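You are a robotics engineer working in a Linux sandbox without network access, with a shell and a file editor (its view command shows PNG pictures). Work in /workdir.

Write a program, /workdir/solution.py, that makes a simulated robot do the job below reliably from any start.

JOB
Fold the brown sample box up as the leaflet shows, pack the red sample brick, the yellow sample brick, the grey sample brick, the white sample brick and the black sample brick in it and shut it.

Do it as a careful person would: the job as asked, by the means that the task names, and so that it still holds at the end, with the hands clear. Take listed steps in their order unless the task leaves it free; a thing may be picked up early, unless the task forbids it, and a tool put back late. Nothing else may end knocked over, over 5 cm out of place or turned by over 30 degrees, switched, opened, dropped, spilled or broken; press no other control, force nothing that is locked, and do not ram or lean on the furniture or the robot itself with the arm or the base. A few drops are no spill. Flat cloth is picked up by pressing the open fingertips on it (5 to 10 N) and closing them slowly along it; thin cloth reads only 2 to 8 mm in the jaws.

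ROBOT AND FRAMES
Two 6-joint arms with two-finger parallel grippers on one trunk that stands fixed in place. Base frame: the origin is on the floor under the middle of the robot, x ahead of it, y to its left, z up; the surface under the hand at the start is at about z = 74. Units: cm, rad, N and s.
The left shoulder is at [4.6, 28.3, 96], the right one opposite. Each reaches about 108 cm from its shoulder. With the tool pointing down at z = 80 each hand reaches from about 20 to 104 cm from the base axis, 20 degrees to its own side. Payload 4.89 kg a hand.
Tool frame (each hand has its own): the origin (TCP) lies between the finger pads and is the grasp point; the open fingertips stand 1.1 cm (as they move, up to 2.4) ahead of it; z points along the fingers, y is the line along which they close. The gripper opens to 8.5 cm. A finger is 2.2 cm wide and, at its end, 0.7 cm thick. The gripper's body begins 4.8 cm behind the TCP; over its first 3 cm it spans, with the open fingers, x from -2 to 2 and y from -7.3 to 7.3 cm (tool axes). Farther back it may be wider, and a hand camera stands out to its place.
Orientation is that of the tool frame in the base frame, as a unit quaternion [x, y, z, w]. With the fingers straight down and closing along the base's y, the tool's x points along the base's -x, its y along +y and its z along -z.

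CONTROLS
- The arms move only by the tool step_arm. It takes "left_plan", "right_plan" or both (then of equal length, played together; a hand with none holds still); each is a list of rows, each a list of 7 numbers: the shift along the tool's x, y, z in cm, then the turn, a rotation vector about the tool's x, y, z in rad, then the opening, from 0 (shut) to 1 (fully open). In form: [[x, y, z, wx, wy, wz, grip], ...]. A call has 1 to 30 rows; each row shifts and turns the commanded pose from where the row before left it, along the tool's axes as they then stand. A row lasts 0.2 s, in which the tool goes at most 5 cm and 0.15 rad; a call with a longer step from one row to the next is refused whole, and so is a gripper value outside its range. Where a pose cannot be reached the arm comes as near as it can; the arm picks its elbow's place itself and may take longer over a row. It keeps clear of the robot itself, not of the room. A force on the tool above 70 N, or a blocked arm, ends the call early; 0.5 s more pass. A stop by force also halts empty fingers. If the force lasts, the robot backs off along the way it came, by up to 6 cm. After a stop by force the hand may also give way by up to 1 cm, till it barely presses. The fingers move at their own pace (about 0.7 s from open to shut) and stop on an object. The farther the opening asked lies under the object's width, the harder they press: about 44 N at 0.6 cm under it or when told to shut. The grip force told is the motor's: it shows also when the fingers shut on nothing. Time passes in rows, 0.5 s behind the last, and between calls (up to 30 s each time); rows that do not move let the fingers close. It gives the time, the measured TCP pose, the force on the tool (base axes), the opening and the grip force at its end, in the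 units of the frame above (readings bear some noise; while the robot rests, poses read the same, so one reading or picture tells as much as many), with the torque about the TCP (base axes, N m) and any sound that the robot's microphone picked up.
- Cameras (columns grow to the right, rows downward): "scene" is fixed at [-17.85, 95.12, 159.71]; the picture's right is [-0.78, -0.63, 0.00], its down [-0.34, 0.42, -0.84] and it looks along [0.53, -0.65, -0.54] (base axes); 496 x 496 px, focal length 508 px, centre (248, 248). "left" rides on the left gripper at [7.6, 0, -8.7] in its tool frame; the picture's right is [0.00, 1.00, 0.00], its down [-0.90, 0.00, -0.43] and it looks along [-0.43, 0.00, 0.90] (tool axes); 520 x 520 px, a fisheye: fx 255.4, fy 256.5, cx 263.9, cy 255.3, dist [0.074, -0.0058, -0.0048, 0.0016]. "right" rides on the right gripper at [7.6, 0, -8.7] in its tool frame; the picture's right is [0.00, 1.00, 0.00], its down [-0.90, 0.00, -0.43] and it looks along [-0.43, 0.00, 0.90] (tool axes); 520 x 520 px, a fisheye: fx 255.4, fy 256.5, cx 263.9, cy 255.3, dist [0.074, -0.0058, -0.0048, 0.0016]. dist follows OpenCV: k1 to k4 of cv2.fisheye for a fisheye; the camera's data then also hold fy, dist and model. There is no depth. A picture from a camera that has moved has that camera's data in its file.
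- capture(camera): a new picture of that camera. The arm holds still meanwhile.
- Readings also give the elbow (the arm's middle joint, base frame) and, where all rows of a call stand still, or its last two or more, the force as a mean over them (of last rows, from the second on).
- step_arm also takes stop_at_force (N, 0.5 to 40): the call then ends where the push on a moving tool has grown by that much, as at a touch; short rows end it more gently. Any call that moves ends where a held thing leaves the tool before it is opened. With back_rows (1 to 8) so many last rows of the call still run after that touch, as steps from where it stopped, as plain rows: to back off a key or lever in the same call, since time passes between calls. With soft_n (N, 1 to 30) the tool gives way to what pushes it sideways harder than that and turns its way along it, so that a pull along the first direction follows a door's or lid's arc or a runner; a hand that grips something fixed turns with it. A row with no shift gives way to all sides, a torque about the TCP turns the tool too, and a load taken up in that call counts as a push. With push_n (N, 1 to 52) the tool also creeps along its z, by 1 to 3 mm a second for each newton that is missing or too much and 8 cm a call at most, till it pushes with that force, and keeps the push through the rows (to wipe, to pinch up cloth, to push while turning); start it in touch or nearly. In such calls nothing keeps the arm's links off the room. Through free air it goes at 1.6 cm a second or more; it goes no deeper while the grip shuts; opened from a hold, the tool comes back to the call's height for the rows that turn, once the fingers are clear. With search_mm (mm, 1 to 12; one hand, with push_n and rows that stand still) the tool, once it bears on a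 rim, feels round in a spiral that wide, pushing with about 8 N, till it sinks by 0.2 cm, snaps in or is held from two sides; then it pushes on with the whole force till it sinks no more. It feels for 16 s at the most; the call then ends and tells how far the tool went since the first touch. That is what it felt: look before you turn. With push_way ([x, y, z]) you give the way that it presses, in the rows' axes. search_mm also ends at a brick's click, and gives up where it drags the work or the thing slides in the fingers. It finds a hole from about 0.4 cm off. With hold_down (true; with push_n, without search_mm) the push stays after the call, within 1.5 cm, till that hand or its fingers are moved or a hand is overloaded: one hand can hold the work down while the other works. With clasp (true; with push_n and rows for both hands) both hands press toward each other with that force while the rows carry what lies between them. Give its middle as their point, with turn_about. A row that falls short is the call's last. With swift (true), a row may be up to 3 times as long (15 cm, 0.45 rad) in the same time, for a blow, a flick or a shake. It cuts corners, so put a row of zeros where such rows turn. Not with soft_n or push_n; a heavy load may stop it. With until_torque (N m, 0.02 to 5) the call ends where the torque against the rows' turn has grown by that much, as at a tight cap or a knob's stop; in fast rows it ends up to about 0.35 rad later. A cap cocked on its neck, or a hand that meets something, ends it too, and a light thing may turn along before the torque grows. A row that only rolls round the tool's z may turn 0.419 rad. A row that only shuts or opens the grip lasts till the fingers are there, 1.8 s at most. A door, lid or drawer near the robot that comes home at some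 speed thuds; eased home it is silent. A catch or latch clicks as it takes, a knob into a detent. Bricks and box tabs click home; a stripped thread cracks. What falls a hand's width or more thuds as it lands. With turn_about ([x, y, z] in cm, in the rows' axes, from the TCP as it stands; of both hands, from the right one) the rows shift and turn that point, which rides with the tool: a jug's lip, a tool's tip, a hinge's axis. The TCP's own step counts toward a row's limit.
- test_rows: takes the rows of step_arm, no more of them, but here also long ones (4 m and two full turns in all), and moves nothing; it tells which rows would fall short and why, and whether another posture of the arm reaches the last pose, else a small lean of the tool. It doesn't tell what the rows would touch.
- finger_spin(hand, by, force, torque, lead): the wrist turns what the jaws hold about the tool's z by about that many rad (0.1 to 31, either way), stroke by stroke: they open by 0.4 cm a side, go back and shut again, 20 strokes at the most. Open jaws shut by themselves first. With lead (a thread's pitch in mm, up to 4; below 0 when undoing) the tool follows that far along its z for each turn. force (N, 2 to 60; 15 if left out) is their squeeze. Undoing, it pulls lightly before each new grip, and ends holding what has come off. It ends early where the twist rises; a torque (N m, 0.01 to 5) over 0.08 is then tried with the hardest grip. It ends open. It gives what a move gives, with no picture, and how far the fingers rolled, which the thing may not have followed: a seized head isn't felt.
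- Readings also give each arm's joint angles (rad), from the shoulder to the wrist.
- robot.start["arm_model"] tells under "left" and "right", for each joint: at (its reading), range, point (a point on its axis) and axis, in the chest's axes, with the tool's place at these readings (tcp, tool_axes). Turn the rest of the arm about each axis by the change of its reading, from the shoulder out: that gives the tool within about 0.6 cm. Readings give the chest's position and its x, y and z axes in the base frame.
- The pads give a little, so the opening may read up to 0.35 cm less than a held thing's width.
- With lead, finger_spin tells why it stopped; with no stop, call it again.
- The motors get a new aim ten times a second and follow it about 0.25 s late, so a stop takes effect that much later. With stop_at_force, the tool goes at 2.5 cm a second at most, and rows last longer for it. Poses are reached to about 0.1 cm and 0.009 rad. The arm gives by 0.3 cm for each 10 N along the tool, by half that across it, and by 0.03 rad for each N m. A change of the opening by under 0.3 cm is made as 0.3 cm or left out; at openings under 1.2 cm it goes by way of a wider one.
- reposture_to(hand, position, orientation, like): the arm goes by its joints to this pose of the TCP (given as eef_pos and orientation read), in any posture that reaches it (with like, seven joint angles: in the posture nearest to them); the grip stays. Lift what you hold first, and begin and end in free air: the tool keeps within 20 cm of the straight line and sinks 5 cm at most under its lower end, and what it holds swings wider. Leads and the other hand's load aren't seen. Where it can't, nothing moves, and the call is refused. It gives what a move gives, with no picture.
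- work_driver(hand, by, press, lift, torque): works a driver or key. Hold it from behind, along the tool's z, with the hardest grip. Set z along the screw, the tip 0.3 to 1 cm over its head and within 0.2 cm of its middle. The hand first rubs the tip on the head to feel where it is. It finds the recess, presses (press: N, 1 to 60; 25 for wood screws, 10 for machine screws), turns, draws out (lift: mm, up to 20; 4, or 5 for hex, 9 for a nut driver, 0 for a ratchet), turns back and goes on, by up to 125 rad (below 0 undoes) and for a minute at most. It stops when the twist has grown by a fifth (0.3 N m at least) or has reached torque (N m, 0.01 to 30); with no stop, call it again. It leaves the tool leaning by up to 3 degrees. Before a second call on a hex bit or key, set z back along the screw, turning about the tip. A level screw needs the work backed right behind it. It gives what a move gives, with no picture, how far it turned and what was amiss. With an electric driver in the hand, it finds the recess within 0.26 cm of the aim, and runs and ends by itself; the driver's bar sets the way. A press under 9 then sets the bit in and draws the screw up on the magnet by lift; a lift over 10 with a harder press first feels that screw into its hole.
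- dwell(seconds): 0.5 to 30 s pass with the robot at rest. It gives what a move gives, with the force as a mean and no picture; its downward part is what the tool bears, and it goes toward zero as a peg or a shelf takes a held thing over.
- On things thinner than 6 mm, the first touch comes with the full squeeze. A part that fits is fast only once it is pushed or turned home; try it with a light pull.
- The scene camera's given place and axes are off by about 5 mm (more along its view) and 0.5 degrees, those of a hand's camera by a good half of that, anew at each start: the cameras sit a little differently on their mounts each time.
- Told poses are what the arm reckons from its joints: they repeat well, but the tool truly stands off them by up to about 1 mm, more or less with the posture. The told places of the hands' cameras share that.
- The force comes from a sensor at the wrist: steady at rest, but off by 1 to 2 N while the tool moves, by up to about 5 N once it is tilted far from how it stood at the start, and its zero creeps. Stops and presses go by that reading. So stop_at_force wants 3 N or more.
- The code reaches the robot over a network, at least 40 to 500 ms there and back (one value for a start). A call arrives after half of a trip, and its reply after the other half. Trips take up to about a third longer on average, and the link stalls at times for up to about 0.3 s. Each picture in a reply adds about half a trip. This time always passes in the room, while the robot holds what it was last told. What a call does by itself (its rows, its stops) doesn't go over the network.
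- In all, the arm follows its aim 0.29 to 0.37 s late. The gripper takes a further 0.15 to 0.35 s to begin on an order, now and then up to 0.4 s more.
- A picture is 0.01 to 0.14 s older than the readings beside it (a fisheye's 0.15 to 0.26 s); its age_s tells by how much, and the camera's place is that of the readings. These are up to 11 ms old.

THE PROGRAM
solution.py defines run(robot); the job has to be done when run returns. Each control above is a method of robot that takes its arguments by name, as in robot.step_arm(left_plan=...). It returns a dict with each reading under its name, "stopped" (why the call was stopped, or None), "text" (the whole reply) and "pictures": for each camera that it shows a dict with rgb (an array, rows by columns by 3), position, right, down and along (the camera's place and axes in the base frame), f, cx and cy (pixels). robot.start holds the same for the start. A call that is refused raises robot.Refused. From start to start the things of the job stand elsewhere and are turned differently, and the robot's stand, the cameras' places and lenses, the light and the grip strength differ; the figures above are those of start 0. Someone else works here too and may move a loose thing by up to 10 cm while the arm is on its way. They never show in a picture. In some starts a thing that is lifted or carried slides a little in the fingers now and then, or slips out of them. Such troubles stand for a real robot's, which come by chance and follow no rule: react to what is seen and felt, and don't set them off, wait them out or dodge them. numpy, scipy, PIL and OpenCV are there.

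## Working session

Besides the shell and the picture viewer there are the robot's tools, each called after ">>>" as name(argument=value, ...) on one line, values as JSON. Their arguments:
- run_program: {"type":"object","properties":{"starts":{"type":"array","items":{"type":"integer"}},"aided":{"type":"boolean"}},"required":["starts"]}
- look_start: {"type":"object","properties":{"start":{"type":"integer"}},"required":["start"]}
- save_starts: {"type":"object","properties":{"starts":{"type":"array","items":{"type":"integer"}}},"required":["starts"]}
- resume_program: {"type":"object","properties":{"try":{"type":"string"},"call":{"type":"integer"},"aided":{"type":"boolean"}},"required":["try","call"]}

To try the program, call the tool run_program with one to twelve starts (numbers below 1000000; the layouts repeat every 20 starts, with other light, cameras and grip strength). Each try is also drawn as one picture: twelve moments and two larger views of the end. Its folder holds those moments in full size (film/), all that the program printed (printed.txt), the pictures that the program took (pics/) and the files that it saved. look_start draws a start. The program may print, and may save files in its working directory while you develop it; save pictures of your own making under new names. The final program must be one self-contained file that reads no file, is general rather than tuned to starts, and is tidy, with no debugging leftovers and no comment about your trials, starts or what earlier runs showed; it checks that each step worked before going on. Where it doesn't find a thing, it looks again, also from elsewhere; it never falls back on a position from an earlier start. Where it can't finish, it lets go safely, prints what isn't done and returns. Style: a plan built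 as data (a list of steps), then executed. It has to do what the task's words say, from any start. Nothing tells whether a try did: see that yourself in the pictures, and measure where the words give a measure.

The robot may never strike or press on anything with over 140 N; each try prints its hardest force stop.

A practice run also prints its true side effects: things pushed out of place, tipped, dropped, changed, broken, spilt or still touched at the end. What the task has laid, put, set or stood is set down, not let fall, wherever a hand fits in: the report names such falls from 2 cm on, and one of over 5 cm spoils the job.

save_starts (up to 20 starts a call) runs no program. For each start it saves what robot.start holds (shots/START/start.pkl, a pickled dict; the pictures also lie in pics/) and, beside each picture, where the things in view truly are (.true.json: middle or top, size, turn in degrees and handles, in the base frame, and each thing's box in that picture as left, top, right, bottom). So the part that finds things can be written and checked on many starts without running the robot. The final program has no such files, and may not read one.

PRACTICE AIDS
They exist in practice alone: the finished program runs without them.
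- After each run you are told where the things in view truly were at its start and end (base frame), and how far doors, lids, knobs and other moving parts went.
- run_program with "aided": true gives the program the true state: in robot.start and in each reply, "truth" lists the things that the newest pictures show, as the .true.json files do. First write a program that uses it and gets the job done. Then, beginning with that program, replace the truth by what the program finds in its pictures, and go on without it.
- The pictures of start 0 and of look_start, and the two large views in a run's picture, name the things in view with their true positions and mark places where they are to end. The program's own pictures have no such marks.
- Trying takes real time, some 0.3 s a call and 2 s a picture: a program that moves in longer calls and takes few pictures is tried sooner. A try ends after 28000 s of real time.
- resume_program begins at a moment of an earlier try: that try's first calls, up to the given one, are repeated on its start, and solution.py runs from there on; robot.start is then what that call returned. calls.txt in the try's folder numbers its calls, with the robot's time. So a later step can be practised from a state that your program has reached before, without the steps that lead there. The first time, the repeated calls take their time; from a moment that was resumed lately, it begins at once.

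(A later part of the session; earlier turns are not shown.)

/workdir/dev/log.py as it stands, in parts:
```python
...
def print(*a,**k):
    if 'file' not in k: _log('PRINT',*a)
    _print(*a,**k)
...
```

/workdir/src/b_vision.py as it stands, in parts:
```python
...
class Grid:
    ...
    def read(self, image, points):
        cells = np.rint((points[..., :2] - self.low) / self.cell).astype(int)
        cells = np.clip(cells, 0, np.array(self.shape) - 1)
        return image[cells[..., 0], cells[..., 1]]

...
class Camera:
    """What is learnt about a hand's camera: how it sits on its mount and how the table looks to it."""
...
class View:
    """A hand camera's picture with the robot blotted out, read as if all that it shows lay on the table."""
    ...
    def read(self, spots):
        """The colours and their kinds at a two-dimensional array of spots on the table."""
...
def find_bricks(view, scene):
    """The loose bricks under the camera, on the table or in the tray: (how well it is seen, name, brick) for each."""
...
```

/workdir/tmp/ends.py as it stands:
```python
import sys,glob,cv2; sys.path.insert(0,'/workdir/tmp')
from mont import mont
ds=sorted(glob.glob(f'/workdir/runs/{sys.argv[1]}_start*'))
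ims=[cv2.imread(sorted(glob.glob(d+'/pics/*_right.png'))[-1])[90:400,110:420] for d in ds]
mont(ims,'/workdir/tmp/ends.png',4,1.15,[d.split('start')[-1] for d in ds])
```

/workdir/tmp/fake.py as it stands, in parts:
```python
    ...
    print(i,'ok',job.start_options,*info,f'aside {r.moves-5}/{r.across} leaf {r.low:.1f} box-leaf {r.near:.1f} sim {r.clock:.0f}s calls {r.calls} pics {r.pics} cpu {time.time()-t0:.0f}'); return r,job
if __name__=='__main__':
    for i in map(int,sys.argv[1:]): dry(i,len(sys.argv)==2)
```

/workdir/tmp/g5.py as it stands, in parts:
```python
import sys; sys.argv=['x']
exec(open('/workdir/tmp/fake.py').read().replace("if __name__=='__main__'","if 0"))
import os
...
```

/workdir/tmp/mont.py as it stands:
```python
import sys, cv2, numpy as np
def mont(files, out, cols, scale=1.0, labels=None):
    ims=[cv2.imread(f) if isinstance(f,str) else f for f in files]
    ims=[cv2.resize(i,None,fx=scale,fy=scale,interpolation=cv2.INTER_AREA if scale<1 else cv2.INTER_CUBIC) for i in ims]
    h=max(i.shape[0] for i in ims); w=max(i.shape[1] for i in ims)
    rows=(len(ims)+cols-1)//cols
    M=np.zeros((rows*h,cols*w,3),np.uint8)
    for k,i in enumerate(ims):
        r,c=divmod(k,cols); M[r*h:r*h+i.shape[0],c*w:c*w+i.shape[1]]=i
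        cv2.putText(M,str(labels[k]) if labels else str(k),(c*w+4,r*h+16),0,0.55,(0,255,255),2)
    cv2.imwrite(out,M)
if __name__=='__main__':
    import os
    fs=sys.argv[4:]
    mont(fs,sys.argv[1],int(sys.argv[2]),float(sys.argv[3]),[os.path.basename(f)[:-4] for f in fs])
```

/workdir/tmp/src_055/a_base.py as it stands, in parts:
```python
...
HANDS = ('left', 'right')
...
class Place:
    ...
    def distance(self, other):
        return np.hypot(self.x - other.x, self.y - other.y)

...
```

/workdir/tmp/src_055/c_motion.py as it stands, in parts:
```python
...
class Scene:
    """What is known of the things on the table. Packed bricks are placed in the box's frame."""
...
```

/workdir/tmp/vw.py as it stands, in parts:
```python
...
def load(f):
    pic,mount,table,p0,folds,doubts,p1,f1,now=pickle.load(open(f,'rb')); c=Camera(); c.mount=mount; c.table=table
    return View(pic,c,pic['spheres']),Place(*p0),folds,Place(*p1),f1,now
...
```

View /workdir/tmp/ends.png

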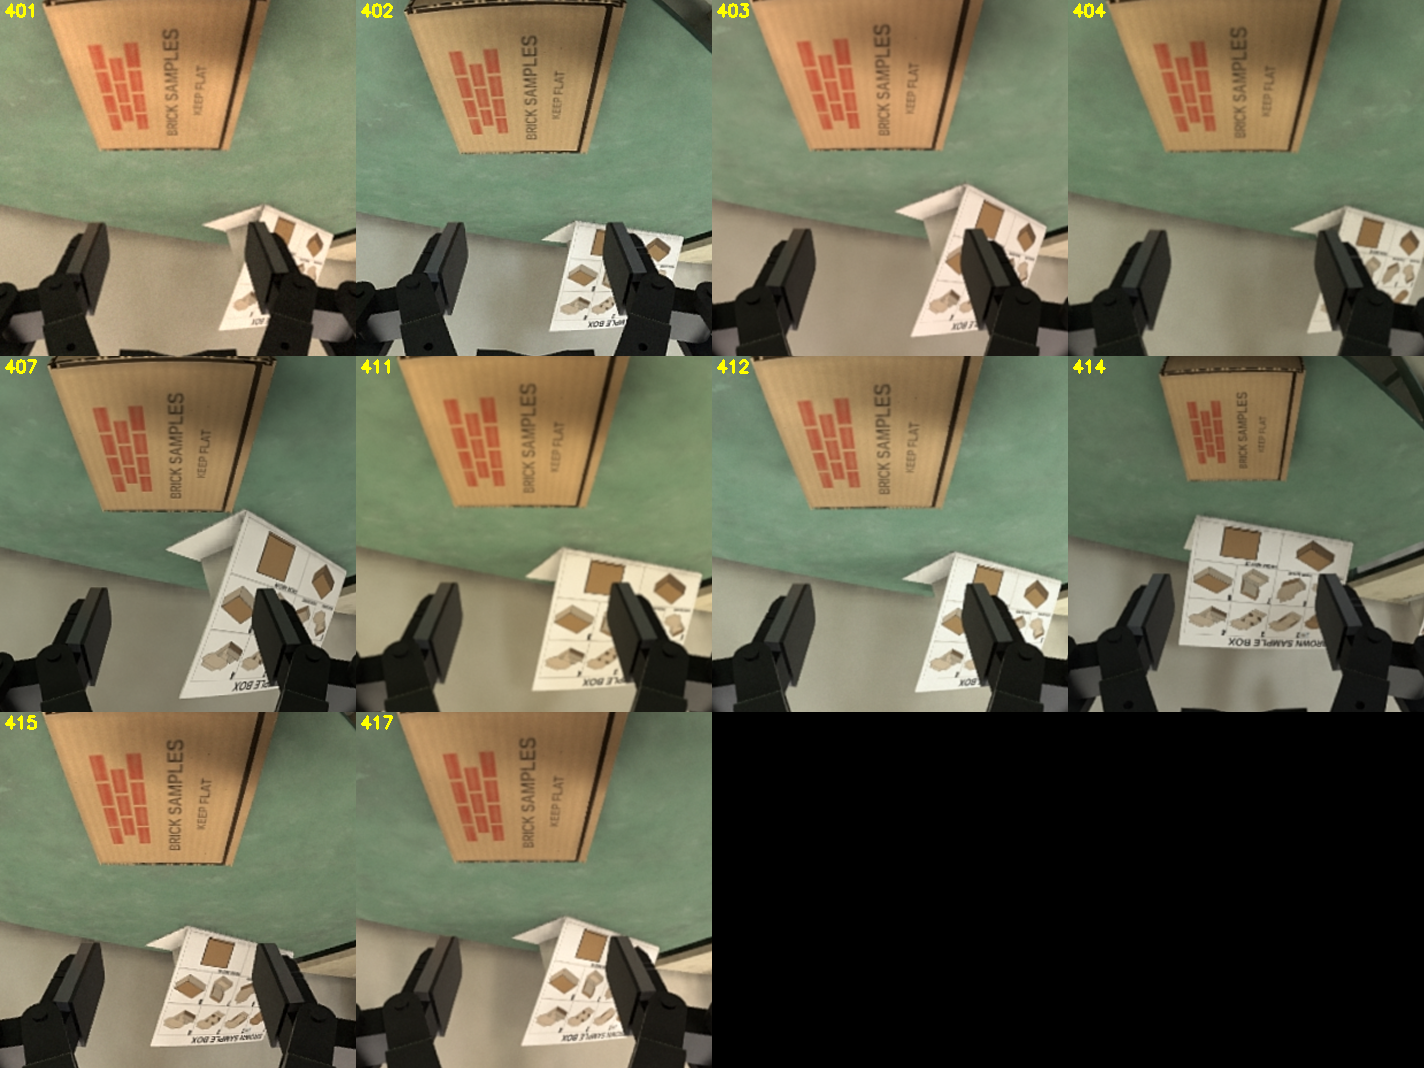

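```bash
cd /workdir; cat > tmp/bricktrack.py <<'E'
"""Where each picture of a try shows the loose bricks (nominal camera mount)."""
import sys,glob,json; A=sys.argv[1:]; sys.argv=['x']
exec(open('/workdir/tmp/fake.py').read().replace("if __name__=='__main__'","if 0"))
for d,name in zip(A[::2],A[1::2]):
    cams={h:Camera() for h in HANDS}; out=[]; last=None
    for f in sorted(glob.glob(f'/workdir/runs/{d}/pics/*_[lr]*.png')):
        h=f.split('_')[-1][:-4]; j=json.load(open(f[:-3]+'json')); p={k:(np.array(v) if isinstance(v,list) else v) for k,v in j.items()}; p['rgb']=cv2.imread(f)[...,::-1].copy()
        v=View(p,cams[h],np.zeros((0,4)))
        for _,n,b in find_bricks(v,Scene()):
            if n==name and (last is None or b.place.distance(last)>1.5): last=b.place; out.append(f"{f.split('/')[-1][:3]}:({last.x:.1f},{last.y:.1f})")
    print(d,name,*out)
E
python3 tmp/bricktrack.py 055_start403 yellow 055_start411 yellow 055_start414 red 055_start415 red; ls runs/055_start415/pics/*.png | sed 's/.*\///' | tr '\n' ' '
```

```text
055_start403 yellow 000:(44.6,-26.2) 243:(44.4,-35.0) 434:(52.9,-38.2)
055_start411 yellow 000:(42.5,-34.9) 445:(48.3,-31.5)
055_start414 red 000:(48.3,-37.9) 101:(48.1,-42.9) 123:(45.8,-52.8) 430:(51.6,-17.4)
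055_start415 red 000:(46.7,-20.5) 432:(42.9,-34.6) 448:(42.3,-29.4) 471:(52.0,-6.2)
000_left.png 000_right.png 000_scene.png 001_left.png 002_right.png 014_left.png 019_left.png 024_left.png 029_left.png 037_right.png 042_right.png 047_right.png 051_right.png 059_left.png 064_left.png 072_right.png 077_right.png 085_left.png 106_right.png 124_right.png 141_right.png 161_left.png 180_right.png 189_left.png 211_left.png 220_right.png 235_right.png 240_right.png 249_left.png 269_left.png 278_right.png 287_left.png 301_left.png 316_left.png 329_left.png 338_right.png 352_right.png 366_right.png 402_right.png 415_right.png 425_left.png 432_right.png 444_right.png 448_right.png 452_right.png 471_right.png 475_right.png 479_right.png 498_right.png 502_right.png 506_right.png 524_right.png 529_right.png 536_left.png 556_left.png 560_left.png 564_left.png 583_left.png 588_left.png 600_right.png 619_right.png 630_right.png 649_right.png 660_right.png 670_right.png 702_right.png 
```

>>> run_program(starts=[420,425,426,428,429,430,433,436,438,439])

```text
start 420: the program ran to its end; ended at 1077 s after 575 calls; force stops 0; side effects: none; picture: runs/056_start420/film.png
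truly, at the start (base frame, cm): brown sample box middle [64.6, -2.3, 74.1], turned -115.0 degrees; red sample brick middle [38.3, -5.7, 74.9], turned 96.0 degrees; brown sample box inside top [64.8, -2.4, 74.3], turned -115.0 degrees; yellow sample brick middle [35.1, -16.7, 74.9], turned 54.0 degrees; grey sample brick middle [44.8, -42.2, 74.9], turned 22.0 degrees; white sample brick middle [47.4, 24.3, 74.9], turned 94.0 degrees; black sample brick middle [57.5, 26.2, 74.9], turned -180.0 degrees; brown sample box right side middle [59.5, -13.2, 74.1], turned to 0.0 degrees (shut 90.0, open 0.0); brown sample box right back ear middle [68.3, -17.3, 74.1], turned to 0.0 degrees (shut 90.0, open 0.0); brown sample box right front ear middle [50.5, -8.9, 74.1], turned to -0.0 degrees (shut 90.0, open 0.0); brown sample box right lid wing middle [77.4, -20.5, 74.1], turned to 0.0 degrees (shut 90.0, open 0.0); brown sample box left front ear middle [60.7, 12.8, 74.1], turned to -0.0 degrees (shut 90.0, open 0.0); brown sample box back wall middle [73.5, -6.5, 74.1], turned to -0.0 degrees (shut 90.0, open 0.0); leaflet middle [81.1, 35.6, 87.3], turned -97.0 degrees; brown sample box front wall middle [55.8, 1.9, 74.1], turned to -0.0 degrees (shut 90.0, open 0.0); brown sample box wall top middle [53.4, 3.0, 74.1], turned to -0.0 degrees (shut 90.0, open 0.0)
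truly, at the end (base frame, cm): brown sample box middle [47.5, -11.4, 74.1], turned -148.0 degrees; red sample brick middle [47.9, -11.9, 75.2], turned -58.0 degrees; brown sample box inside top [47.6, -11.6, 74.3], turned -148.0 degrees; yellow sample brick middle [45.2, -13.4, 75.2], turned -58.0 degrees; grey sample brick middle [42.3, -15.2, 75.2], turned -57.0 degrees; white sample brick middle [50.6, -10.0, 75.2], turned -58.0 degrees; black sample brick middle [53.3, -8.4, 75.2], turned -58.0 degrees; brown sample box right back ear middle [45.3, -21.2, 76.5], turned to 89.4 degrees (shut 90.0, open 0.0); brown sample box right lid wing middle [40.0, -16.7, 77.0], turned to 90.8 degrees (shut 90.0, open 0.0); brown sample box back wall middle [51.5, -17.8, 76.5], turned to 87.3 degrees (shut 90.0, open 0.0); brown sample box right side middle [39.3, -16.6, 76.5], turned to 89.3 degrees (shut 90.0, open 0.0); brown sample box lid middle [47.9, -12.0, 78.8], turned to 93.1 degrees (shut 90.0, open 0.0); brown sample box left back ear middle [57.2, -13.7, 76.5], turned to 89.4 degrees (shut 90.0, open 0.0)
truly, parts that move: brown sample box right side turns from 90 (shut) to 0 (open) degrees: 0 at the start, 0 to 141.6 on the way, 89.3 at the end; brown sample box right back ear turns from 90 (shut) to 0 (open) degrees: 0 at the start, -14.7 to 162.4 on the way, 89.4 at the end; brown sample box right front ear turns from 90 (shut) to 0 (open) degrees: -0 at the start, -14.7 to 161 on the way, 89.6 at the end; brown sample box right lid wing turns from 90 (shut) to 0 (open) degrees: 0 at the start, -0.6 to 154 on the way, 90.8 at the end; brown sample box left front ear turns from 90 (shut) to 0 (open) degrees: -0 at the start, -18.3 to 159.9 on the way, 89.6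 at the end; brown sample box back wall turns from 90 (shut) to 0 (open) degrees: -0 at the start, -1.2 to 90.7 on the way, 87.3 at the end; brown sample box front wall turns from 90 (shut) to 0 (open) degrees: -0 at the start, -0 to 90.5 on the way, 89.4 at the end; brown sample box wall top turns from 90 (shut) to 0 (open) degrees: -0 at the start, -0 to 98.1 on the way, 86.9 at the end
The box is folded, packed and shut.

start 425: the program ran to its end; ended at 1105 s after 591 calls; force stops 0; side effects: none; picture: runs/056_start425/film.png
truly, at the start (base frame, cm): brown sample box middle [52.6, 8.4, 74.1], turned -112.0 degrees; red sample brick middle [45.1, -21.4, 74.9], turned -3.0 degrees; brown sample box inside top [52.8, 8.4, 74.3], turned -112.0 degrees; yellow sample brick middle [61.9, -16.8, 74.9], turned -95.0 degrees; grey sample brick middle [55.4, -27.4, 74.9], turned 98.0 degrees; white sample brick middle [43.2, 26.7, 74.9], turned -169.0 degrees; black sample brick middle [65.6, 30.5, 74.9], turned -112.0 degrees; leaflet middle [82.7, 38.0, 87.3], turned -83.0 degrees; brown sample box left back ear middle [66.1, 16.0, 74.1], turned to 0.0 degrees (shut 90.0, open 0.0); brown sample box left side middle [57.1, 19.6, 74.1], turned to 0.0 degrees (shut 90.0, open 0.0); brown sample box left lid wing middle [74.6, 11.5, 74.1], turned to 0.0 degrees (shut 90.0, open 0.0); brown sample box right lid wing middle [66.5, -8.9, 74.1], turned to 0.0 degrees (shut 90.0, open 0.0); brown sample box left front ear middle [47.8, 23.3, 74.1], turned to -0.0 degrees (shut 90.0, open 0.0); brown sample box right back ear middle [57.2, -6.3, 74.1], turned to 0.0 degrees (shut 90.0, open 0.0); brown sample box back wall middle [61.7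, 4.8, 74.1], turned to -0.0 degrees (shut 90.0, open 0.0); brown sample box lid middle [70.3, 1.4, 74.1], turned to 0.0 degrees (shut 90.0, open 0.0)
truly, at the end (base frame, cm): brown sample box middle [47.4, -11.4, 74.1], turned -149.0 degrees; red sample brick middle [47.7, -11.7, 75.2], turned 121.0 degrees; brown sample box inside top [47.5, -11.6, 74.3], turned -149.0 degrees; yellow sample brick middle [45.2, -13.4, 75.2], turned 121.0 degrees; grey sample brick middle [42.5, -15.0, 75.2], turned -58.0 degrees; white sample brick middle [50.3, -10.2, 75.2], turned 122.0 degrees; black sample brick middle [53.1, -8.4, 75.2], turned 122.0 degrees; brown sample box right back ear middle [45.1, -21.2, 76.5], turned to 89.4 degrees (shut 90.0, open 0.0); brown sample box right lid wing middle [39.8, -16.6, 77.0], turned to 90.5 degrees (shut 90.0, open 0.0); brown sample box back wall middle [51.3, -17.9, 76.5], turned to 87.3 degrees (shut 90.0, open 0.0); brown sample box right side middle [39.2, -16.5, 76.5], turned to 89.3 degrees (shut 90.0, open 0.0); brown sample box lid middle [47.8, -12.0, 78.8], turned to 93.2 degrees (shut 90.0, open 0.0); brown sample box left back ear middle [57.1, -13.9, 76.5], turned to 89.4 degrees (shut 90.0, open 0.0)
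truly, parts that move: brown sample box left back ear turns from 90 (shut) to 0 (open) degrees: 0 at the start, -17.1 to 157.7 on the way, 89.4 at the end; brown sample box left side turns from 90 (shut) to 0 (open) degrees: 0 at the start, 0 to 142.2 on the way, 89.8 at the end; brown sample box left lid wing turns from 90 (shut) to 0 (open) degrees: 0 at the start, 0 to 151.9 on the way, 89.5 at the end; brown sample box right lid wing turns from 90 (shut) to 0 (open) degrees: 0 at the start, -0.9 to 153.3 on the way, 90.5 at the end; brown sample box left front ear turns from 90 (shut) to 0 (open) degrees: -0 at the start, -17.1 to 159.5 on the way, 89.6 at the end; brown sample box right back ear turns from 90 (shut) to 0 (open) degrees: 0 at the start, -16.5 to 162.8 on the way, 89.4 at the end; brown sample box back wall turns from 90 (shut) to 0 (open) degrees: -0 at the start, -1.3 to 90.7 on the way, 87.3 at the end; brown sample box lid turns from 90 (shut) to 0 (open) degrees: 0 at the start, -2.8 to 93.2 on the way, 93.2 at the end
The box is folded, packed and shut.

start 426: the program ran to its end; ended at 1109 s after 574 calls; force stops 0; side effects: none; picture: runs/056_start426/film.png
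truly, at the start (base frame, cm): brown sample box middle [49.0, 3.1, 74.1], turned -99.0 degrees; red sample brick middle [59.7, -25.5, 74.9], turned 83.0 degrees; brown sample box inside top [49.1, 3.0, 74.3], turned -99.0 degrees; yellow sample brick middle [53.2, -17.8, 74.9], turned -74.0 degrees; grey sample brick middle [36.9, -17.5, 74.9], turned 119.0 degrees; white sample brick middle [37.1, 22.0, 74.9], turned -161.0 degrees; black sample brick middle [59.4, 33.7, 74.9], turned 100.0 degrees; brown sample box right back ear middle [56.8, -10.2, 74.1], turned to 0.0 degrees (shut 90.0, open 0.0); brown sample box right side middle [47.2, -8.8, 74.1], turned to 0.0 degrees (shut 90.0, open 0.0); brown sample box right lid wing middle [66.4, -10.7, 74.1], turned to 0.0 degrees (shut 90.0, open 0.0); brown sample box right front ear middle [37.3, -7.3, 74.1], turned to -0.0 degrees (shut 90.0, open 0.0); brown sample box left back ear middle [60.4, 13.5, 74.1], turned to 0.0 degrees (shut 90.0, open 0.0); brown sample box back wall middle [58.6, 1.6, 74.1], turned to -0.0 degrees (shut 90.0, open 0.0); leaflet middle [86.2, 41.4, 87.3], turned -86.0 degrees; brown sample box left side middle [50.8, 15.0, 74.1], turned to 0.0 degrees (shut 90.0, open 0.0); brown sample box left lid wing middle [69.7, 11.0, 74.1], turned to 0.0 degrees (shut 90.0, open 0.0)
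truly, at the end (base frame, cm): brown sample box middle [47.5, -11.5, 74.1], turned -148.0 degrees; red sample brick middle [47.9, -11.7, 75.2], turned -58.0 degrees; brown sample box inside top [47.6, -11.7, 74.3], turned -148.0 degrees; yellow sample brick middle [45.3, -13.3, 75.2], turned 123.0 degrees; grey sample brick middle [42.6, -15.2, 75.2], turned -57.0 degrees; white sample brick middle [50.5, -10.2, 75.2], turned 122.0 degrees; black sample brick middle [53.1, -8.3, 75.2], turned -58.0 degrees; brown sample box right back ear middle [45.4, -21.3, 76.5], turned to 89.5 degrees (shut 90.0, open 0.0); brown sample box right lid wing middle [40.0, -16.9, 77.0], turned to 88.9 degrees (shut 90.0, open 0.0); brown sample box back wall middle [51.6, -17.9, 76.5], turned to 87.3 degrees (shut 90.0, open 0.0); brown sample box right side middle [39.4, -16.7, 76.5], turned to 89.3 degrees (shut 90.0, open 0.0); brown sample box lid middle [47.9, -12.1, 78.8], turned to 93.2 degrees (shut 90.0, open 0.0); brown sample box left back ear middle [57.3, -13.8, 76.5], turned to 89.4 degrees (shut 90.0, open 0.0)
truly, parts that move: brown sample box right back ear turns from 90 (shut) to 0 (open) degrees: 0 at the start, -14.7 to 161.3 on the way, 89.5 at the end; brown sample box right side turns from 90 (shut) to 0 (open) degrees: 0 at the start, 0 to 141.5 on the way, 89.3 at the end; brown sample box right lid wing turns from 90 (shut) to 0 (open) degrees: 0 at the start, -0.7 to 151.6 on the way, 88.9 at the end; brown sample box right front ear turns from 90 (shut) to 0 (open) degrees: -0 at the start, -14.7 to 160.4 on the way, 89.6 at the end; brown sample box left back ear turns from 90 (shut) to 0 (open) degrees: 0 at the start, -17.1 to 157.5 on the way,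 89.4 at the end; brown sample box back wall turns from 90 (shut) to 0 (open) degrees: -0 at the start, -1.3 to 90.7 on the way, 87.3 at the end; brown sample box left side turns from 90 (shut) to 0 (open) degrees: 0 at the start, 0 to 142.3 on the way, 90.2 at the end; brown sample box left lid wing turns from 90 (shut) to 0 (open) degrees: 0 at the start, 0 to 149.5 on the way, 87.8 at the end
The box is folded, packed and shut.

start 428: the program ran to its end; ended at 1052 s after 590 calls; force stops 0; side effects: none; picture: runs/056_start428/film.png
truly, at the start (base frame, cm): brown sample box middle [50.3, -0.3, 74.1], turned -102.0 degrees; red sample brick middle [44.3, -20.0, 74.9], turned 126.0 degrees; brown sample box inside top [50.5, -0.4, 74.3], turned -102.0 degrees; yellow sample brick middle [79.9, -13.1, 74.9], turned 69.0 degrees; grey sample brick middle [61.1, -23.4, 74.9], turned 19.0 degrees; white sample brick middle [43.1, 32.6, 74.9], turned 14.0 degrees; black sample brick middle [58.1, 28.9, 74.9], turned 168.0 degrees; brown sample box left side middle [52.7, 11.4, 74.1], turned to 0.0 degrees (shut 90.0, open 0.0); brown sample box left front ear middle [42.9, 13.4, 74.1], turned to -0.0 degrees (shut 90.0, open 0.0); brown sample box left back ear middle [62.2, 9.5, 74.1], turned to 0.0 degrees (shut 90.0, open 0.0); brown sample box front wall middle [40.7, 1.6, 74.1], turned to -0.0 degrees (shut 90.0, open 0.0); brown sample box wall top middle [38.1, 2.2, 74.1], turned to -0.0 degrees (shut 90.0, open 0.0); brown sample box left lid wing middle [71.4, 6.5, 74.1], turned to 0.0 degrees (shut 90.0, open 0.0); brown sample box inner wall middle [35.5, 2.7, 74.1], turned to 0.0 degrees (shut 90.0, open 0.0); brown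 sample box back wall middle [59.9, -2.3, 74.1], turned to -0.0 degrees (shut 90.0, open 0.0); brown sample box right lid wing middle [67.0, -15.0, 74.1], turned to 0.0 degrees (shut 90.0, open 0.0)
truly, at the end (base frame, cm): brown sample box middle [47.4, -11.5, 74.1], turned -148.0 degrees; red sample brick middle [47.6, -11.7, 75.2], turned -58.0 degrees; brown sample box inside top [47.5, -11.7, 74.3], turned -148.0 degrees; yellow sample brick middle [45.1, -13.5, 75.2], turned -58.0 degrees; grey sample brick middle [42.4, -15.4, 75.2], turned -58.0 degrees; white sample brick middle [50.3, -10.3, 75.2], turned -58.0 degrees; black sample brick middle [53.0, -8.4, 75.2], turned -58.0 degrees; brown sample box right back ear middle [45.2, -21.3, 76.5], turned to 89.4 degrees (shut 90.0, open 0.0); brown sample box right lid wing middle [39.8, -16.8, 77.1], turned to 89.5 degrees (shut 90.0, open 0.0); brown sample box back wall middle [51.4, -17.9, 76.5], turned to 87.3 degrees (shut 90.0, open 0.0); brown sample box right side middle [39.2, -16.7, 76.5], turned to 89.2 degrees (shut 90.0, open 0.0); brown sample box lid middle [47.8, -12.1, 78.8], turned to 92.8 degrees (shut 90.0, open 0.0); brown sample box left back ear middle [57.1, -13.8, 76.5], turned to 89.4 degrees (shut 90.0, open 0.0)
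truly, parts that move: brown sample box left side turns from 90 (shut) to 0 (open) degrees: 0 at the start, 0 to 142 on the way, 90.1 at the end; brown sample box left front ear turns from 90 (shut) to 0 (open) degrees: -0 at the start, -16.4 to 159.8 on the way, 89.6 at the end; brown sample box left back ear turns from 90 (shut) to 0 (open) degrees: 0 at the start, -16.3 to 158 on the way, 89.4 at the end; brown sample box front wall turns from 90 (shut) to 0 (open) degrees: -0 at the start, -0.4 to 90.8 on the way, 89.4 at the end; brown sample box wall top turns from 90 (shut) to 0 (open) degrees: -0 at the start, -0 to 98.5 on the way, 88 at the end; brown sample box left lid wing turns from 90 (shut) to 0 (open) degrees: 0 at the start, 0 to 155 on the way, 90.8 at the end; brown sample box inner wall turns from 90 (shut) to 0 (open) degrees: 0 at the start, 0 to 110.2 on the way, 91.1 at the end; brown sample box back wall turns from 90 (shut) to 0 (open) degrees: -0 at the start, -1.3 to 90.6 on the way, 87.3 at the end
The box is folded, packed and shut.

start 429: the program ran to its end; ended at 1009 s after 557 calls; force stops 0; side effects: none; picture: runs/056_start429/film.png
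truly, at the start (base frame, cm): brown sample box middle [54.6, 1.6, 74.1], turned -83.0 degrees; red sample brick middle [54.1, -22.7, 74.9], turned -3.0 degrees; brown sample box inside top [54.8, 1.6, 74.3], turned -83.0 degrees; yellow sample brick middle [39.6, -26.6, 74.9], turned 63.0 degrees; grey sample brick middle [30.5, -22.3, 74.9], turned -98.0 degrees; white sample brick middle [37.7, 28.9, 74.9], turned -120.0 degrees; black sample brick middle [48.9, 21.4, 74.9], turned -65.0 degrees; brown sample box left back ear middle [62.9, 14.6, 74.1], turned to 0.0 degrees (shut 90.0, open 0.0); brown sample box left side middle [53.2, 13.5, 74.1], turned to 0.0 degrees (shut 90.0, open 0.0); brown sample box right side middle [56.0, -10.3, 74.1], turned to 0.0 degrees (shut 90.0, open 0.0); brown sample box right back ear middle [65.7, -9.2, 74.1], turned to 0.0 degrees (shut 90.0, open 0.0); brown sample box left lid wing middle [72.5, 14.7, 74.1], turned to 0.0 degrees (shut 90.0, open 0.0); brown sample box right front ear middle [46.1, -11.5, 74.1], turned to -0.0 degrees (shut 90.0, open 0.0); leaflet middle [76.9, 40.4, 87.3], turned -96.0 degrees; brown sample box left front ear middle [43.3, 12.4, 74.1], turned to -0.0 degrees (shut 90.0, open 0.0); brown sample box back wall middle [64.3, 2.7, 74.1], turned to -0.0 degrees (shut 90.0, open 0.0)
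truly, at the end (base frame, cm): brown sample box middle [47.5, -11.4, 74.1], turned -148.0 degrees; red sample brick middle [47.8, -11.8, 75.2], turned 122.0 degrees; brown sample box inside top [47.6, -11.6, 74.3], turned -148.0 degrees; yellow sample brick middle [45.3, -13.3, 75.2], turned -58.0 degrees; grey sample brick middle [42.4, -15.0, 75.2], turned 123.0 degrees; white sample brick middle [50.6, -9.9, 75.2], turned 122.0 degrees; black sample brick middle [53.4, -8.2, 75.2], turned 123.0 degrees; brown sample box right back ear middle [45.4, -21.2, 76.5], turned to 89.5 degrees (shut 90.0, open 0.0); brown sample box right lid wing middle [39.9, -16.8, 77.0], turned to 88.5 degrees (shut 90.0, open 0.0); brown sample box back wall middle [51.5, -17.8, 76.5], turned to 87.3 degrees (shut 90.0, open 0.0); brown sample box right side middle [39.3, -16.6, 76.5], turned to 89.3 degrees (shut 90.0, open 0.0); brown sample box lid middle [47.9, -12.0, 78.8], turned to 93.1 degrees (shut 90.0, open 0.0); leaflet middle [76.9, 40.4, 87.3], turned -96.0 degrees; brown sample box left back ear middle [57.2, -13.7, 76.5], turned to 89.4 degrees (shut 90.0, open 0.0)
truly, parts that move: brown sample box left back ear turns from 90 (shut) to 0 (open) degrees: 0 at the start, -14 to 156 on the way, 89.4 at the end; brown sample box left side turns from 90 (shut) to 0 (open) degrees: 0 at the start, 0 to 141.2 on the way, 89.8 at the end; brown sample box right side turns from 90 (shut) to 0 (open) degrees: 0 at the start, 0 to 142.4 on the way, 89.3 at the end; brown sample box right back ear turns from 90 (shut) to 0 (open) degrees: 0 at the start, -17.5 to 158.6 on the way, 89.5 at the end; brown sample box left lid wing turns from 90 (shut) to 0 (open) degrees: 0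 at the start, 0 to 154.8 on the way, 90.6 at the end; brown sample box right front ear turns from 90 (shut) to 0 (open) degrees: -0 at the start, -17.6 to 160.1 on the way, 89.6 at the end; brown sample box left front ear turns from 90 (shut) to 0 (open) degrees: -0 at the start, -14 to 160.4 on the way, 89.6 at the end; brown sample box back wall turns from 90 (shut) to 0 (open) degrees: -0 at the start, -1.2 to 90.6 on the way, 87.3 at the end
The box is folded, packed and shut.

start 430: the program ran to its end; ended at 1349 s after 650 calls; force stops 0; side effects: none; picture: runs/056_start430/film.png
truly, at the start (base frame, cm): brown sample box middle [64.4, 5.8, 74.1], turned -148.0 degrees; red sample brick middle [39.5, 0.7, 74.9], turned 144.0 degrees; brown sample box inside top [64.5, 5.6, 74.3], turned -148.0 degrees; yellow sample brick middle [39.1, -19.5, 74.9], turned 30.0 degrees; grey sample brick middle [59.9, -19.8, 74.9], turned 165.0 degrees; white sample brick middle [39.1, 29.9, 74.9], turned -151.0 degrees; black sample brick middle [37.5, 17.8, 74.9], turned -72.0 degrees; leaflet middle [81.4, 47.5, 87.3], turned -91.0 degrees; brown sample box left front ear middle [69.3, 20.6, 74.1], turned to -0.0 degrees (shut 90.0, open 0.0); brown sample box inner wall middle [56.4, 18.6, 74.1], turned to 0.0 degrees (shut 90.0, open 0.0); brown sample box wall top middle [57.8, 16.4, 74.1], turned to -0.0 degrees (shut 90.0, open 0.0); brown sample box right lid wing middle [65.3, -16.4, 74.1], turned to 0.0 degrees (shut 90.0, open 0.0); brown sample box front wall middle [59.2, 14.1, 74.1], turned to -0.0 degrees (shut 90.0, open 0.0); brown sample box lid flap middle [79.1, -17.8, 74.1], turned to 0.0 degrees (shut 90.0, open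 0.0); brown sample box left side middle [74.6, 12.2, 74.1], turned to 0.0 degrees (shut 90.0, open 0.0); brown sample box lid middle [74.4, -10.3, 74.1], turned to 0.0 degrees (shut 90.0, open 0.0)
truly, at the end (base frame, cm): brown sample box middle [47.5, -11.2, 74.1], turned -149.0 degrees; red sample brick middle [47.7, -11.5, 75.2], turned -59.0 degrees; brown sample box inside top [47.6, -11.4, 74.3], turned -149.0 degrees; yellow sample brick middle [45.0, -13.2, 75.2], turned -59.0 degrees; grey sample brick middle [42.0, -15.0, 75.2], turned -58.0 degrees; white sample brick middle [50.4, -10.1, 75.2], turned 121.0 degrees; black sample brick middle [53.0, -8.2, 75.2], turned 123.0 degrees; brown sample box right back ear middle [45.1, -21.0, 76.5], turned to 89.5 degrees (shut 90.0, open 0.0); brown sample box right lid wing middle [39.8, -16.4, 77.0], turned to 88.9 degrees (shut 90.0, open 0.0); brown sample box back wall middle [51.4, -17.7, 76.5], turned to 87.3 degrees (shut 90.0, open 0.0); brown sample box right side middle [39.2, -16.3, 76.5], turned to 89.3 degrees (shut 90.0, open 0.0); brown sample box lid middle [47.8, -11.9, 78.8], turned to 93.2 degrees (shut 90.0, open 0.0); brown sample box left back ear middle [57.1, -13.7, 76.5], turned to 89.4 degrees (shut 90.0, open 0.0)
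truly, parts that move: brown sample box left front ear turns from 90 (shut) to 0 (open) degrees: -0 at the start, -18 to 162.5 on the way, 89.6 at the end; brown sample box inner wall turns from 90 (shut) to 0 (open) degrees: 0 at the start, 0 to 108.7 on the way, 91.3 at the end; brown sample box wall top turns from 90 (shut) to 0 (open) degrees: -0 at the start, -0 to 98.2 on the way, 87.9 at the end; brown sample box right lid wing turns from 90 (shut) to 0 (open) degrees: 0 at the start, -0.9 to 150.7 on the way, 88.9 at the end; brown sample box front wall turns from 90 (shut) to 0 (open) degrees: -0 at the start, -0 to 90.6 on the way, 89.4 at the end; brown sample box lid flap turns from 90 (shut) to 0 (open) degrees: 0 at the start, 0 to 113 on the way, 86.4 at the end; brown sample box left side turns from 90 (shut) to 0 (open) degrees: 0 at the start, 0 to 142.6 on the way, 90.1 at the end; brown sample box lid turns from 90 (shut) to 0 (open) degrees: 0 at the start, -3 to 93.3 on the way, 93.2 at the end
Could not pack the red brick: the red brick slipped out.
Could not pack the grey brick: the fingers missed the grey brick.
The box is folded, packed and shut.

start 433: the program ran to its end; ended at 1064 s after 578 calls; force stops 0; side effects: none; picture: runs/056_start433/film.png
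truly, at the start (base frame, cm): brown sample box middle [48.2, 9.1, 74.1], turned -105.0 degrees; red sample brick middle [61.5, -23.8, 74.9], turned 36.0 degrees; brown sample box inside top [48.3, 9.1, 74.3], turned -105.0 degrees; yellow sample brick middle [47.4, -10.0, 74.9], turned 86.0 degrees; grey sample brick middle [55.5, -11.6, 74.9], turned -157.0 degrees; white sample brick middle [56.0, 35.3, 74.9], turned -71.0 degrees; black sample brick middle [58.1, 44.3, 74.9], turned 176.0 degrees; leaflet middle [80.2, 47.9, 87.3], turned -88.0 degrees; brown sample box right back ear middle [54.5, -5.0, 74.1], turned to 0.0 degrees (shut 90.0, open 0.0); brown sample box right lid wing middle [64.1, -6.5, 74.1], turned to 0.0 degrees (shut 90.0, open 0.0); brown sample box left back ear middle [60.6, 18.2, 74.1], turned to 0.0 degrees (shut 90.0, open 0.0); brown sample box left lid wing middle [69.7, 14.8, 74.1], turned to 0.0 degrees (shut 90.0, open 0.0); brown sample box right side middle [45.1, -2.5, 74.1], turned to 0.0 degrees (shut 90.0, open 0.0); brown sample box left side middle [51.3, 20.7, 74.1], turned to 0.0 degrees (shut 90.0, open 0.0); brown sample box back wall middle [57.6, 6.6, 74.1], turned to -0.0 degrees (shut 90.0, open 0.0); brown sample box lid middle [66.6, 4.2, 74.1], turned to -0.0 degrees (shut 90.0, open 0.0)
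truly, at the end (base frame, cm): brown sample box middle [47.6, -11.2, 74.1], turned -147.0 degrees; red sample brick middle [47.7, -11.6, 75.2], turned -57.0 degrees; brown sample box inside top [47.7, -11.3, 74.3], turned -147.0 degrees; yellow sample brick middle [45.0, -13.3, 75.2], turned -58.0 degrees; grey sample brick middle [42.5, -15.1, 75.2], turned 123.0 degrees; white sample brick middle [50.2, -9.9, 75.2], turned 123.0 degrees; black sample brick middle [53.0, -8.0, 75.2], turned -56.0 degrees; brown sample box right back ear middle [45.5, -21.0, 76.5], turned to 89.5 degrees (shut 90.0, open 0.0); brown sample box right lid wing middle [40.0, -16.6, 77.0], turned to 87.6 degrees (shut 90.0, open 0.0); brown sample box back wall middle [51.6, -17.5, 76.5], turned to 87.3 degrees (shut 90.0, open 0.0); brown sample box right side middle [39.4, -16.5, 76.5], turned to 89.2 degrees (shut 90.0, open 0.0); brown sample box lid middle [47.9, -11.8, 78.8], turned to 93.0 degrees (shut 90.0, open 0.0); brown sample box left back ear middle [57.3, -13.4, 76.5], turned to 89.4 degrees (shut 90.0, open 0.0)
truly, parts that move: brown sample box right back ear turns from 90 (shut) to 0 (open) degrees: 0 at the start, -12.4 to 156.6 on the way, 89.5 at the end; brown sample box right lid wing turns from 90 (shut) to 0 (open) degrees: 0 at the start, -0.7 to 147 on the way, 87.6 at the end; brown sample box left back ear turns from 90 (shut) to 0 (open) degrees: 0 at the start, -17.5 to 157 on the way, 89.4 at the end; brown sample box left lid wing turns from 90 (shut) to 0 (open) degrees: 0 at the start, 0 to 151.9 on the way, 89.5 at the end; brown sample box right side turns from 90 (shut) to 0 (open) degrees: 0 at the start, 0 to 140.5 on the way, 89.2 at the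 end; brown sample box left side turns from 90 (shut) to 0 (open) degrees: 0 at the start, 0 to 142.4 on the way, 90 at the end; brown sample box back wall turns from 90 (shut) to 0 (open) degrees: -0 at the start, -1.2 to 90.6 on the way, 87.3 at the end; brown sample box lid turns from 90 (shut) to 0 (open) degrees: -0 at the start, -3 to 93 on the way, 93 at the end
The box is folded, packed and shut.

start 436: the program ran to its end; ended at 1246 s after 594 calls; force stops 0; side effects: none; picture: runs/056_start436/film.png
truly, at the start (base frame, cm): brown sample box middle [56.0, -5.7, 74.1], turned -114.0 degrees; red sample brick middle [65.9, -30.9, 74.9], turned -68.0 degrees; brown sample box inside top [56.1, -5.7, 74.3], turned -114.0 degrees; yellow sample brick middle [76.7, -35.6, 74.9], turned -92.0 degrees; grey sample brick middle [56.5, -37.0, 74.9], turned -27.0 degrees; white sample brick middle [46.1, 18.0, 74.9], turned -21.0 degrees; black sample brick middle [64.6, 10.6, 74.9], turned 148.0 degrees; brown sample box left side middle [60.8, 5.3, 74.1], turned to 0.0 degrees (shut 90.0, open 0.0); brown sample box left back ear middle [69.7, 1.3, 74.1], turned to 0.0 degrees (shut 90.0, open 0.0); brown sample box left front ear middle [51.7, 9.3, 74.1], turned to -0.0 degrees (shut 90.0, open 0.0); brown sample box back wall middle [64.9, -9.6, 74.1], turned to -0.0 degrees (shut 90.0, open 0.0); brown sample box left lid wing middle [78.1, -3.5, 74.1], turned to 0.0 degrees (shut 90.0, open 0.0); brown sample box front wall middle [47.0, -1.7, 74.1], turned to -0.0 degrees (shut 90.0, open 0.0); brown sample box wall top middle [44.6, -0.6, 74.1], turned to -0.0 degrees (shut 90.0, open 0.0); brown sample box inner wall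 middle [42.2, 0.4, 74.1], turned to 0.0 degrees (shut 90.0, open 0.0); brown sample box lid middle [73.4, -13.4, 74.1], turned to 0.0 degrees (shut 90.0, open 0.0)
truly, at the end (base frame, cm): brown sample box middle [50.4, -11.6, 74.1], turned -149.0 degrees; red sample brick middle [50.6, -11.9, 75.2], turned 121.0 degrees; brown sample box inside top [50.4, -11.7, 74.3], turned -149.0 degrees; yellow sample brick middle [48.1, -13.7, 75.2], turned 121.0 degrees; grey sample brick middle [45.1, -15.5, 75.2], turned 122.0 degrees; white sample brick middle [53.3, -10.5, 75.2], turned 121.0 degrees; black sample brick middle [56.0, -8.5, 75.2], turned -59.0 degrees; brown sample box right back ear middle [48.0, -21.3, 76.5], turned to 89.4 degrees (shut 90.0, open 0.0); brown sample box right lid wing middle [42.7, -16.7, 77.0], turned to 90.7 degrees (shut 90.0, open 0.0); brown sample box right side middle [42.1, -16.6, 76.5], turned to 89.2 degrees (shut 90.0, open 0.0); brown sample box back wall middle [54.2, -18.0, 76.5], turned to 87.3 degrees (shut 90.0, open 0.0); brown sample box lid middle [50.7, -12.2, 78.8], turned to 93.0 degrees (shut 90.0, open 0.0)
truly, parts that move: brown sample box left side turns from 90 (shut) to 0 (open) degrees: 0 at the start, 0 to 142.7 on the way, 89.4 at the end; brown sample box left back ear turns from 90 (shut) to 0 (open) degrees: 0 at the start, -18.3 to 160.7 on the way, 89.4 at the end; brown sample box left front ear turns from 90 (shut) to 0 (open) degrees: -0 at the start, -18.3 to 161.3 on the way, 89.6 at the end; brown sample box back wall turns from 90 (shut) to 0 (open) degrees: -0 at the start, -1.3 to 90.7 on the way, 87.3 at the end; brown sample box left lid wing turns from 90 (shut) to 0 (open)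 degrees: 0 at the start, 0 to 151 on the way, 89.2 at the end; brown sample box front wall turns from 90 (shut) to 0 (open) degrees: -0 at the start, -0 to 90.5 on the way, 89.4 at the end; brown sample box wall top turns from 90 (shut) to 0 (open) degrees: -0 at the start, -0 to 97.7 on the way, 88.3 at the end; brown sample box inner wall turns from 90 (shut) to 0 (open) degrees: 0 at the start, 0 to 110.2 on the way, 90.8 at the end
Could not pack the white brick: the white brick slipped out.
The box is folded, packed and shut.

start 438: the program ran to its end; ended at 1139 s after 604 calls; force stops 0; side effects: none; picture: runs/056_start438/film.png
truly, at the start (base frame, cm): brown sample box middle [62.2, -3.4, 74.1], turned 74.0 degrees; red sample brick middle [61.8, -36.0, 74.9], turned 67.0 degrees; brown sample box inside top [62.0, -3.3, 74.3], turned 74.0 degrees; yellow sample brick middle [33.6, -27.9, 74.9], turned 109.0 degrees; grey sample brick middle [51.9, -31.3, 74.9], turned -5.0 degrees; white sample brick middle [50.7, 17.3, 74.9], turned -93.0 degrees; black sample brick middle [38.7, 23.4, 74.9], turned 4.0 degrees; brown sample box left front ear middle [68.4, -17.7, 74.1], turned to -0.0 degrees (shut 90.0, open 0.0); brown sample box left side middle [58.8, -14.9, 74.1], turned to 0.0 degrees (shut 90.0, open 0.0); brown sample box right back ear middle [56.2, 10.9, 74.1], turned to 0.0 degrees (shut 90.0, open 0.0); brown sample box right side middle [65.6, 8.2, 74.1], turned to 0.0 degrees (shut 90.0, open 0.0); leaflet middle [79.0, 38.5, 87.3], turned -94.0 degrees; brown sample box left back ear middle [49.5, -12.1, 74.1], turned to 0.0 degrees (shut 90.0, open 0.0); brown sample box right lid wing middle [46.8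, 12.6, 74.1], turned to 0.0 degrees (shut 90.0, open 0.0); brown sample box right front ear middle [75.2, 5.3, 74.1], turned to -0.0 degrees (shut 90.0, open 0.0); brown sample box front wall middle [71.6, -6.1, 74.1], turned to -0.0 degrees (shut 90.0, open 0.0)
truly, at the end (base frame, cm): brown sample box middle [47.3, -11.7, 74.1], turned -149.0 degrees; red sample brick middle [47.6, -11.8, 75.2], turned -59.0 degrees; brown sample box inside top [47.4, -11.8, 74.3], turned -149.0 degrees; yellow sample brick middle [45.2, -13.5, 75.2], turned -59.0 degrees; grey sample brick middle [42.1, -15.3, 75.2], turned 121.0 degrees; white sample brick middle [50.3, -10.4, 75.2], turned 121.0 degrees; black sample brick middle [52.9, -8.8, 75.2], turned -58.0 degrees; brown sample box right back ear middle [45.0, -21.4, 76.5], turned to 89.4 degrees (shut 90.0, open 0.0); brown sample box right lid wing middle [39.7, -16.8, 77.0], turned to 91.0 degrees (shut 90.0, open 0.0); brown sample box back wall middle [51.2, -18.1, 76.5], turned to 87.3 degrees (shut 90.0, open 0.0); brown sample box right side middle [39.0, -16.7, 76.5], turned to 89.3 degrees (shut 90.0, open 0.0); brown sample box lid middle [47.7, -12.3, 78.8], turned to 93.2 degrees (shut 90.0, open 0.0); brown sample box left back ear middle [56.9, -14.1, 76.4], turned to 89.7 degrees (shut 90.0, open 0.0); leaflet middle [79.0, 38.5, 87.3], turned -94.0 degrees
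truly, parts that move: brown sample box left front ear turns from 90 (shut) to 0 (open) degrees: -0 at the start, -17.9 to 161.6 on the way, 89.6 at the end; brown sample box left side turns from 90 (shut) to 0 (open) degrees: 0 at the start, 0 to 142.6 on the way, 91.3 at the end; brown sample box right back ear turns from 90 (shut) to 0 (open) degrees: 0 at the start, -20.3 to 160.3 on the way, 89.4 at the end; brown sample box right side turns from 90 (shut) to 0 (open) degrees: 0 at the start, 0 to 143.4 on the way, 89.3 at the end; brown sample box left back ear turns from 90 (shut) to 0 (open) degrees: 0 at the start, -17.9 to 161.7 on the way, 89.7 at the end; brown sample box right lid wing turns from 90 (shut) to 0 (open) degrees: 0 at the start, -0.8 to 154.5 on the way, 91 at the end; brown sample box right front ear turns from 90 (shut) to 0 (open) degrees: -0 at the start, -20.3 to 163.1 on the way, 89.6 at the end; brown sample box front wall turns from 90 (shut) to 0 (open) degrees: -0 at the start, -0 to 90.7 on the way, 89.4 at the end
The box is folded, packed and shut.

start 439: the program ran to its end; ended at 1124 s after 608 calls; force stops 0; side effects: none; picture: runs/056_start439/film.png
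truly, at the start (base frame, cm): brown sample box middle [41.9, 8.5, 74.1], turned -97.0 degrees; red sample brick middle [41.3, -16.4, 74.9], turned 51.0 degrees; brown sample box inside top [42.1, 8.5, 74.3], turned -97.0 degrees; yellow sample brick middle [31.1, -7.9, 74.9], turned 10.0 degrees; grey sample brick middle [60.9, -10.2, 74.9], turned 144.0 degrees; white sample brick middle [47.8, 36.8, 74.9], turned -130.0 degrees; black sample brick middle [57.7, 34.6, 74.9], turned -99.0 degrees; leaflet middle [78.7, 46.8, 87.3], turned -78.0 degrees; brown sample box right lid wing middle [59.7, -4.8, 74.1], turned to 0.0 degrees (shut 90.0, open 0.0); brown sample box right back ear middle [50.0, -4.6, 74.1], turned to 0.0 degrees (shut 90.0, open 0.0); brown sample box right side middle [40.4, -3.4, 74.1], turned to 0.0 degrees (shut 90.0, open 0.0); brown sample box lid middle [60.8, 6.1, 74.1], turned to -0.0 degrees (shut 90.0, open 0.0); brown sample box back wall middle [51.6, 7.3, 74.1], turned to -0.0 degrees (shut 90.0, open 0.0); brown sample box lid flap middle [69.5, 5.0, 74.1], turned to 0.0 degrees (shut 90.0, open 0.0); brown sample box left back ear middle [53.1, 19.2, 74.1], turned to 0.0 degrees (shut 90.0, open 0.0); brown sample box left lid wing middle [62.5, 16.9, 74.1], turned to 0.0 degrees (shut 90.0, open 0.0)
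truly, at the end (base frame, cm): brown sample box middle [47.2, -11.5, 74.1], turned -149.0 degrees; red sample brick middle [47.5, -11.8, 75.2], turned -59.0 degrees; brown sample box inside top [47.3, -11.6, 74.3], turned -149.0 degrees; yellow sample brick middle [44.8, -13.4, 75.2], turned -59.0 degrees; grey sample brick middle [41.8, -15.3, 75.2], turned -58.0 degrees; white sample brick middle [50.1, -10.2, 75.2], turned 121.0 degrees; black sample brick middle [52.6, -8.5, 75.2], turned 122.0 degrees; brown sample box right back ear middle [44.9, -21.2, 76.5], turned to 89.4 degrees (shut 90.0, open 0.0); brown sample box right lid wing middle [39.6, -16.6, 77.1], turned to 90.3 degrees (shut 90.0, open 0.0); brown sample box back wall middle [51.1, -17.9, 76.5], turned to 87.3 degrees (shut 90.0, open 0.0); brown sample box right side middle [38.9, -16.5, 76.5], turned to 89.2 degrees (shut 90.0, open 0.0); brown sample box lid middle [47.6, -12.1, 78.8], turned to 92.8 degrees (shut 90.0, open 0.0); brown sample box left back ear middle [56.9, -13.9, 76.5], turned to 89.5 degrees (shut 90.0, open 0.0); leaflet middle [78.7, 46.8, 87.3], turned -78.0 degrees
truly, parts that move: brown sample box right lid wing turns from 90 (shut) to 0 (open) degrees: 0 at the start, -0.8 to 153.6 on the way, 90.3 at the end; brown sample box right back ear turns from 90 (shut) to 0 (open) degrees: 0 at the start, -16.7 to 157.6 on the way, 89.4 at the end; brown sample box right side turns from 90 (shut) to 0 (open) degrees: 0 at the start, 0 to 142.1 on the way, 89.2 at the end; brown sample box lid turns from 90 (shut) to 0 (open) degrees: -0 at the start, -1.6 to 92.8 on the way, 92.8 at the end; brown sample box back wall turns from 90 (shut) to 0 (open) degrees: -0 at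 the start, -1.2 to 90.7 on the way, 87.3 at the end; brown sample box lid flap turns from 90 (shut) to 0 (open) degrees: 0 at the start, 0 to 115.5 on the way, 86.8 at the end; brown sample box left back ear turns from 90 (shut) to 0 (open) degrees: 0 at the start, -19 to 159.8 on the way, 89.5 at the end; brown sample box left lid wing turns from 90 (shut) to 0 (open) degrees: 0 at the start, 0 to 150.2 on the way, 88.4 at the end
Could not pack the grey brick: the grey brick slipped out.
The box is folded, packed and shut.
```

```bash
cd /workdir; sed -i 's/\[90:400,110:420\]/[20:260,110:420]/; s/,4,1.15,/,4,1.1,/' tmp/ends.py; python3 tmp/ends.py 056; python3 - <<'E'
import sys,glob,cv2; sys.path.insert(0,'/workdir/tmp')
from mont import mont
ims=[];lab=[]
for d in ('056_start438','056_start439'):
    fs=sorted(glob.glob(f'/workdir/runs/{d}/pics/*_right.png'))
    ims.append(cv2.imread(fs[-1])[20:260,130:400]); lab.append(d[-3:]+' last')
    f=cv2.imread(f'/workdir/runs/{d}/film.png'); 
    ims.append(cv2.imread(fs[-2])[20:260,130:400]); lab.append(d[-3:]+' before')
mont(ims,'/workdir/tmp/e2.png',2,2.2,lab)
E
```

```text
(no output)
```

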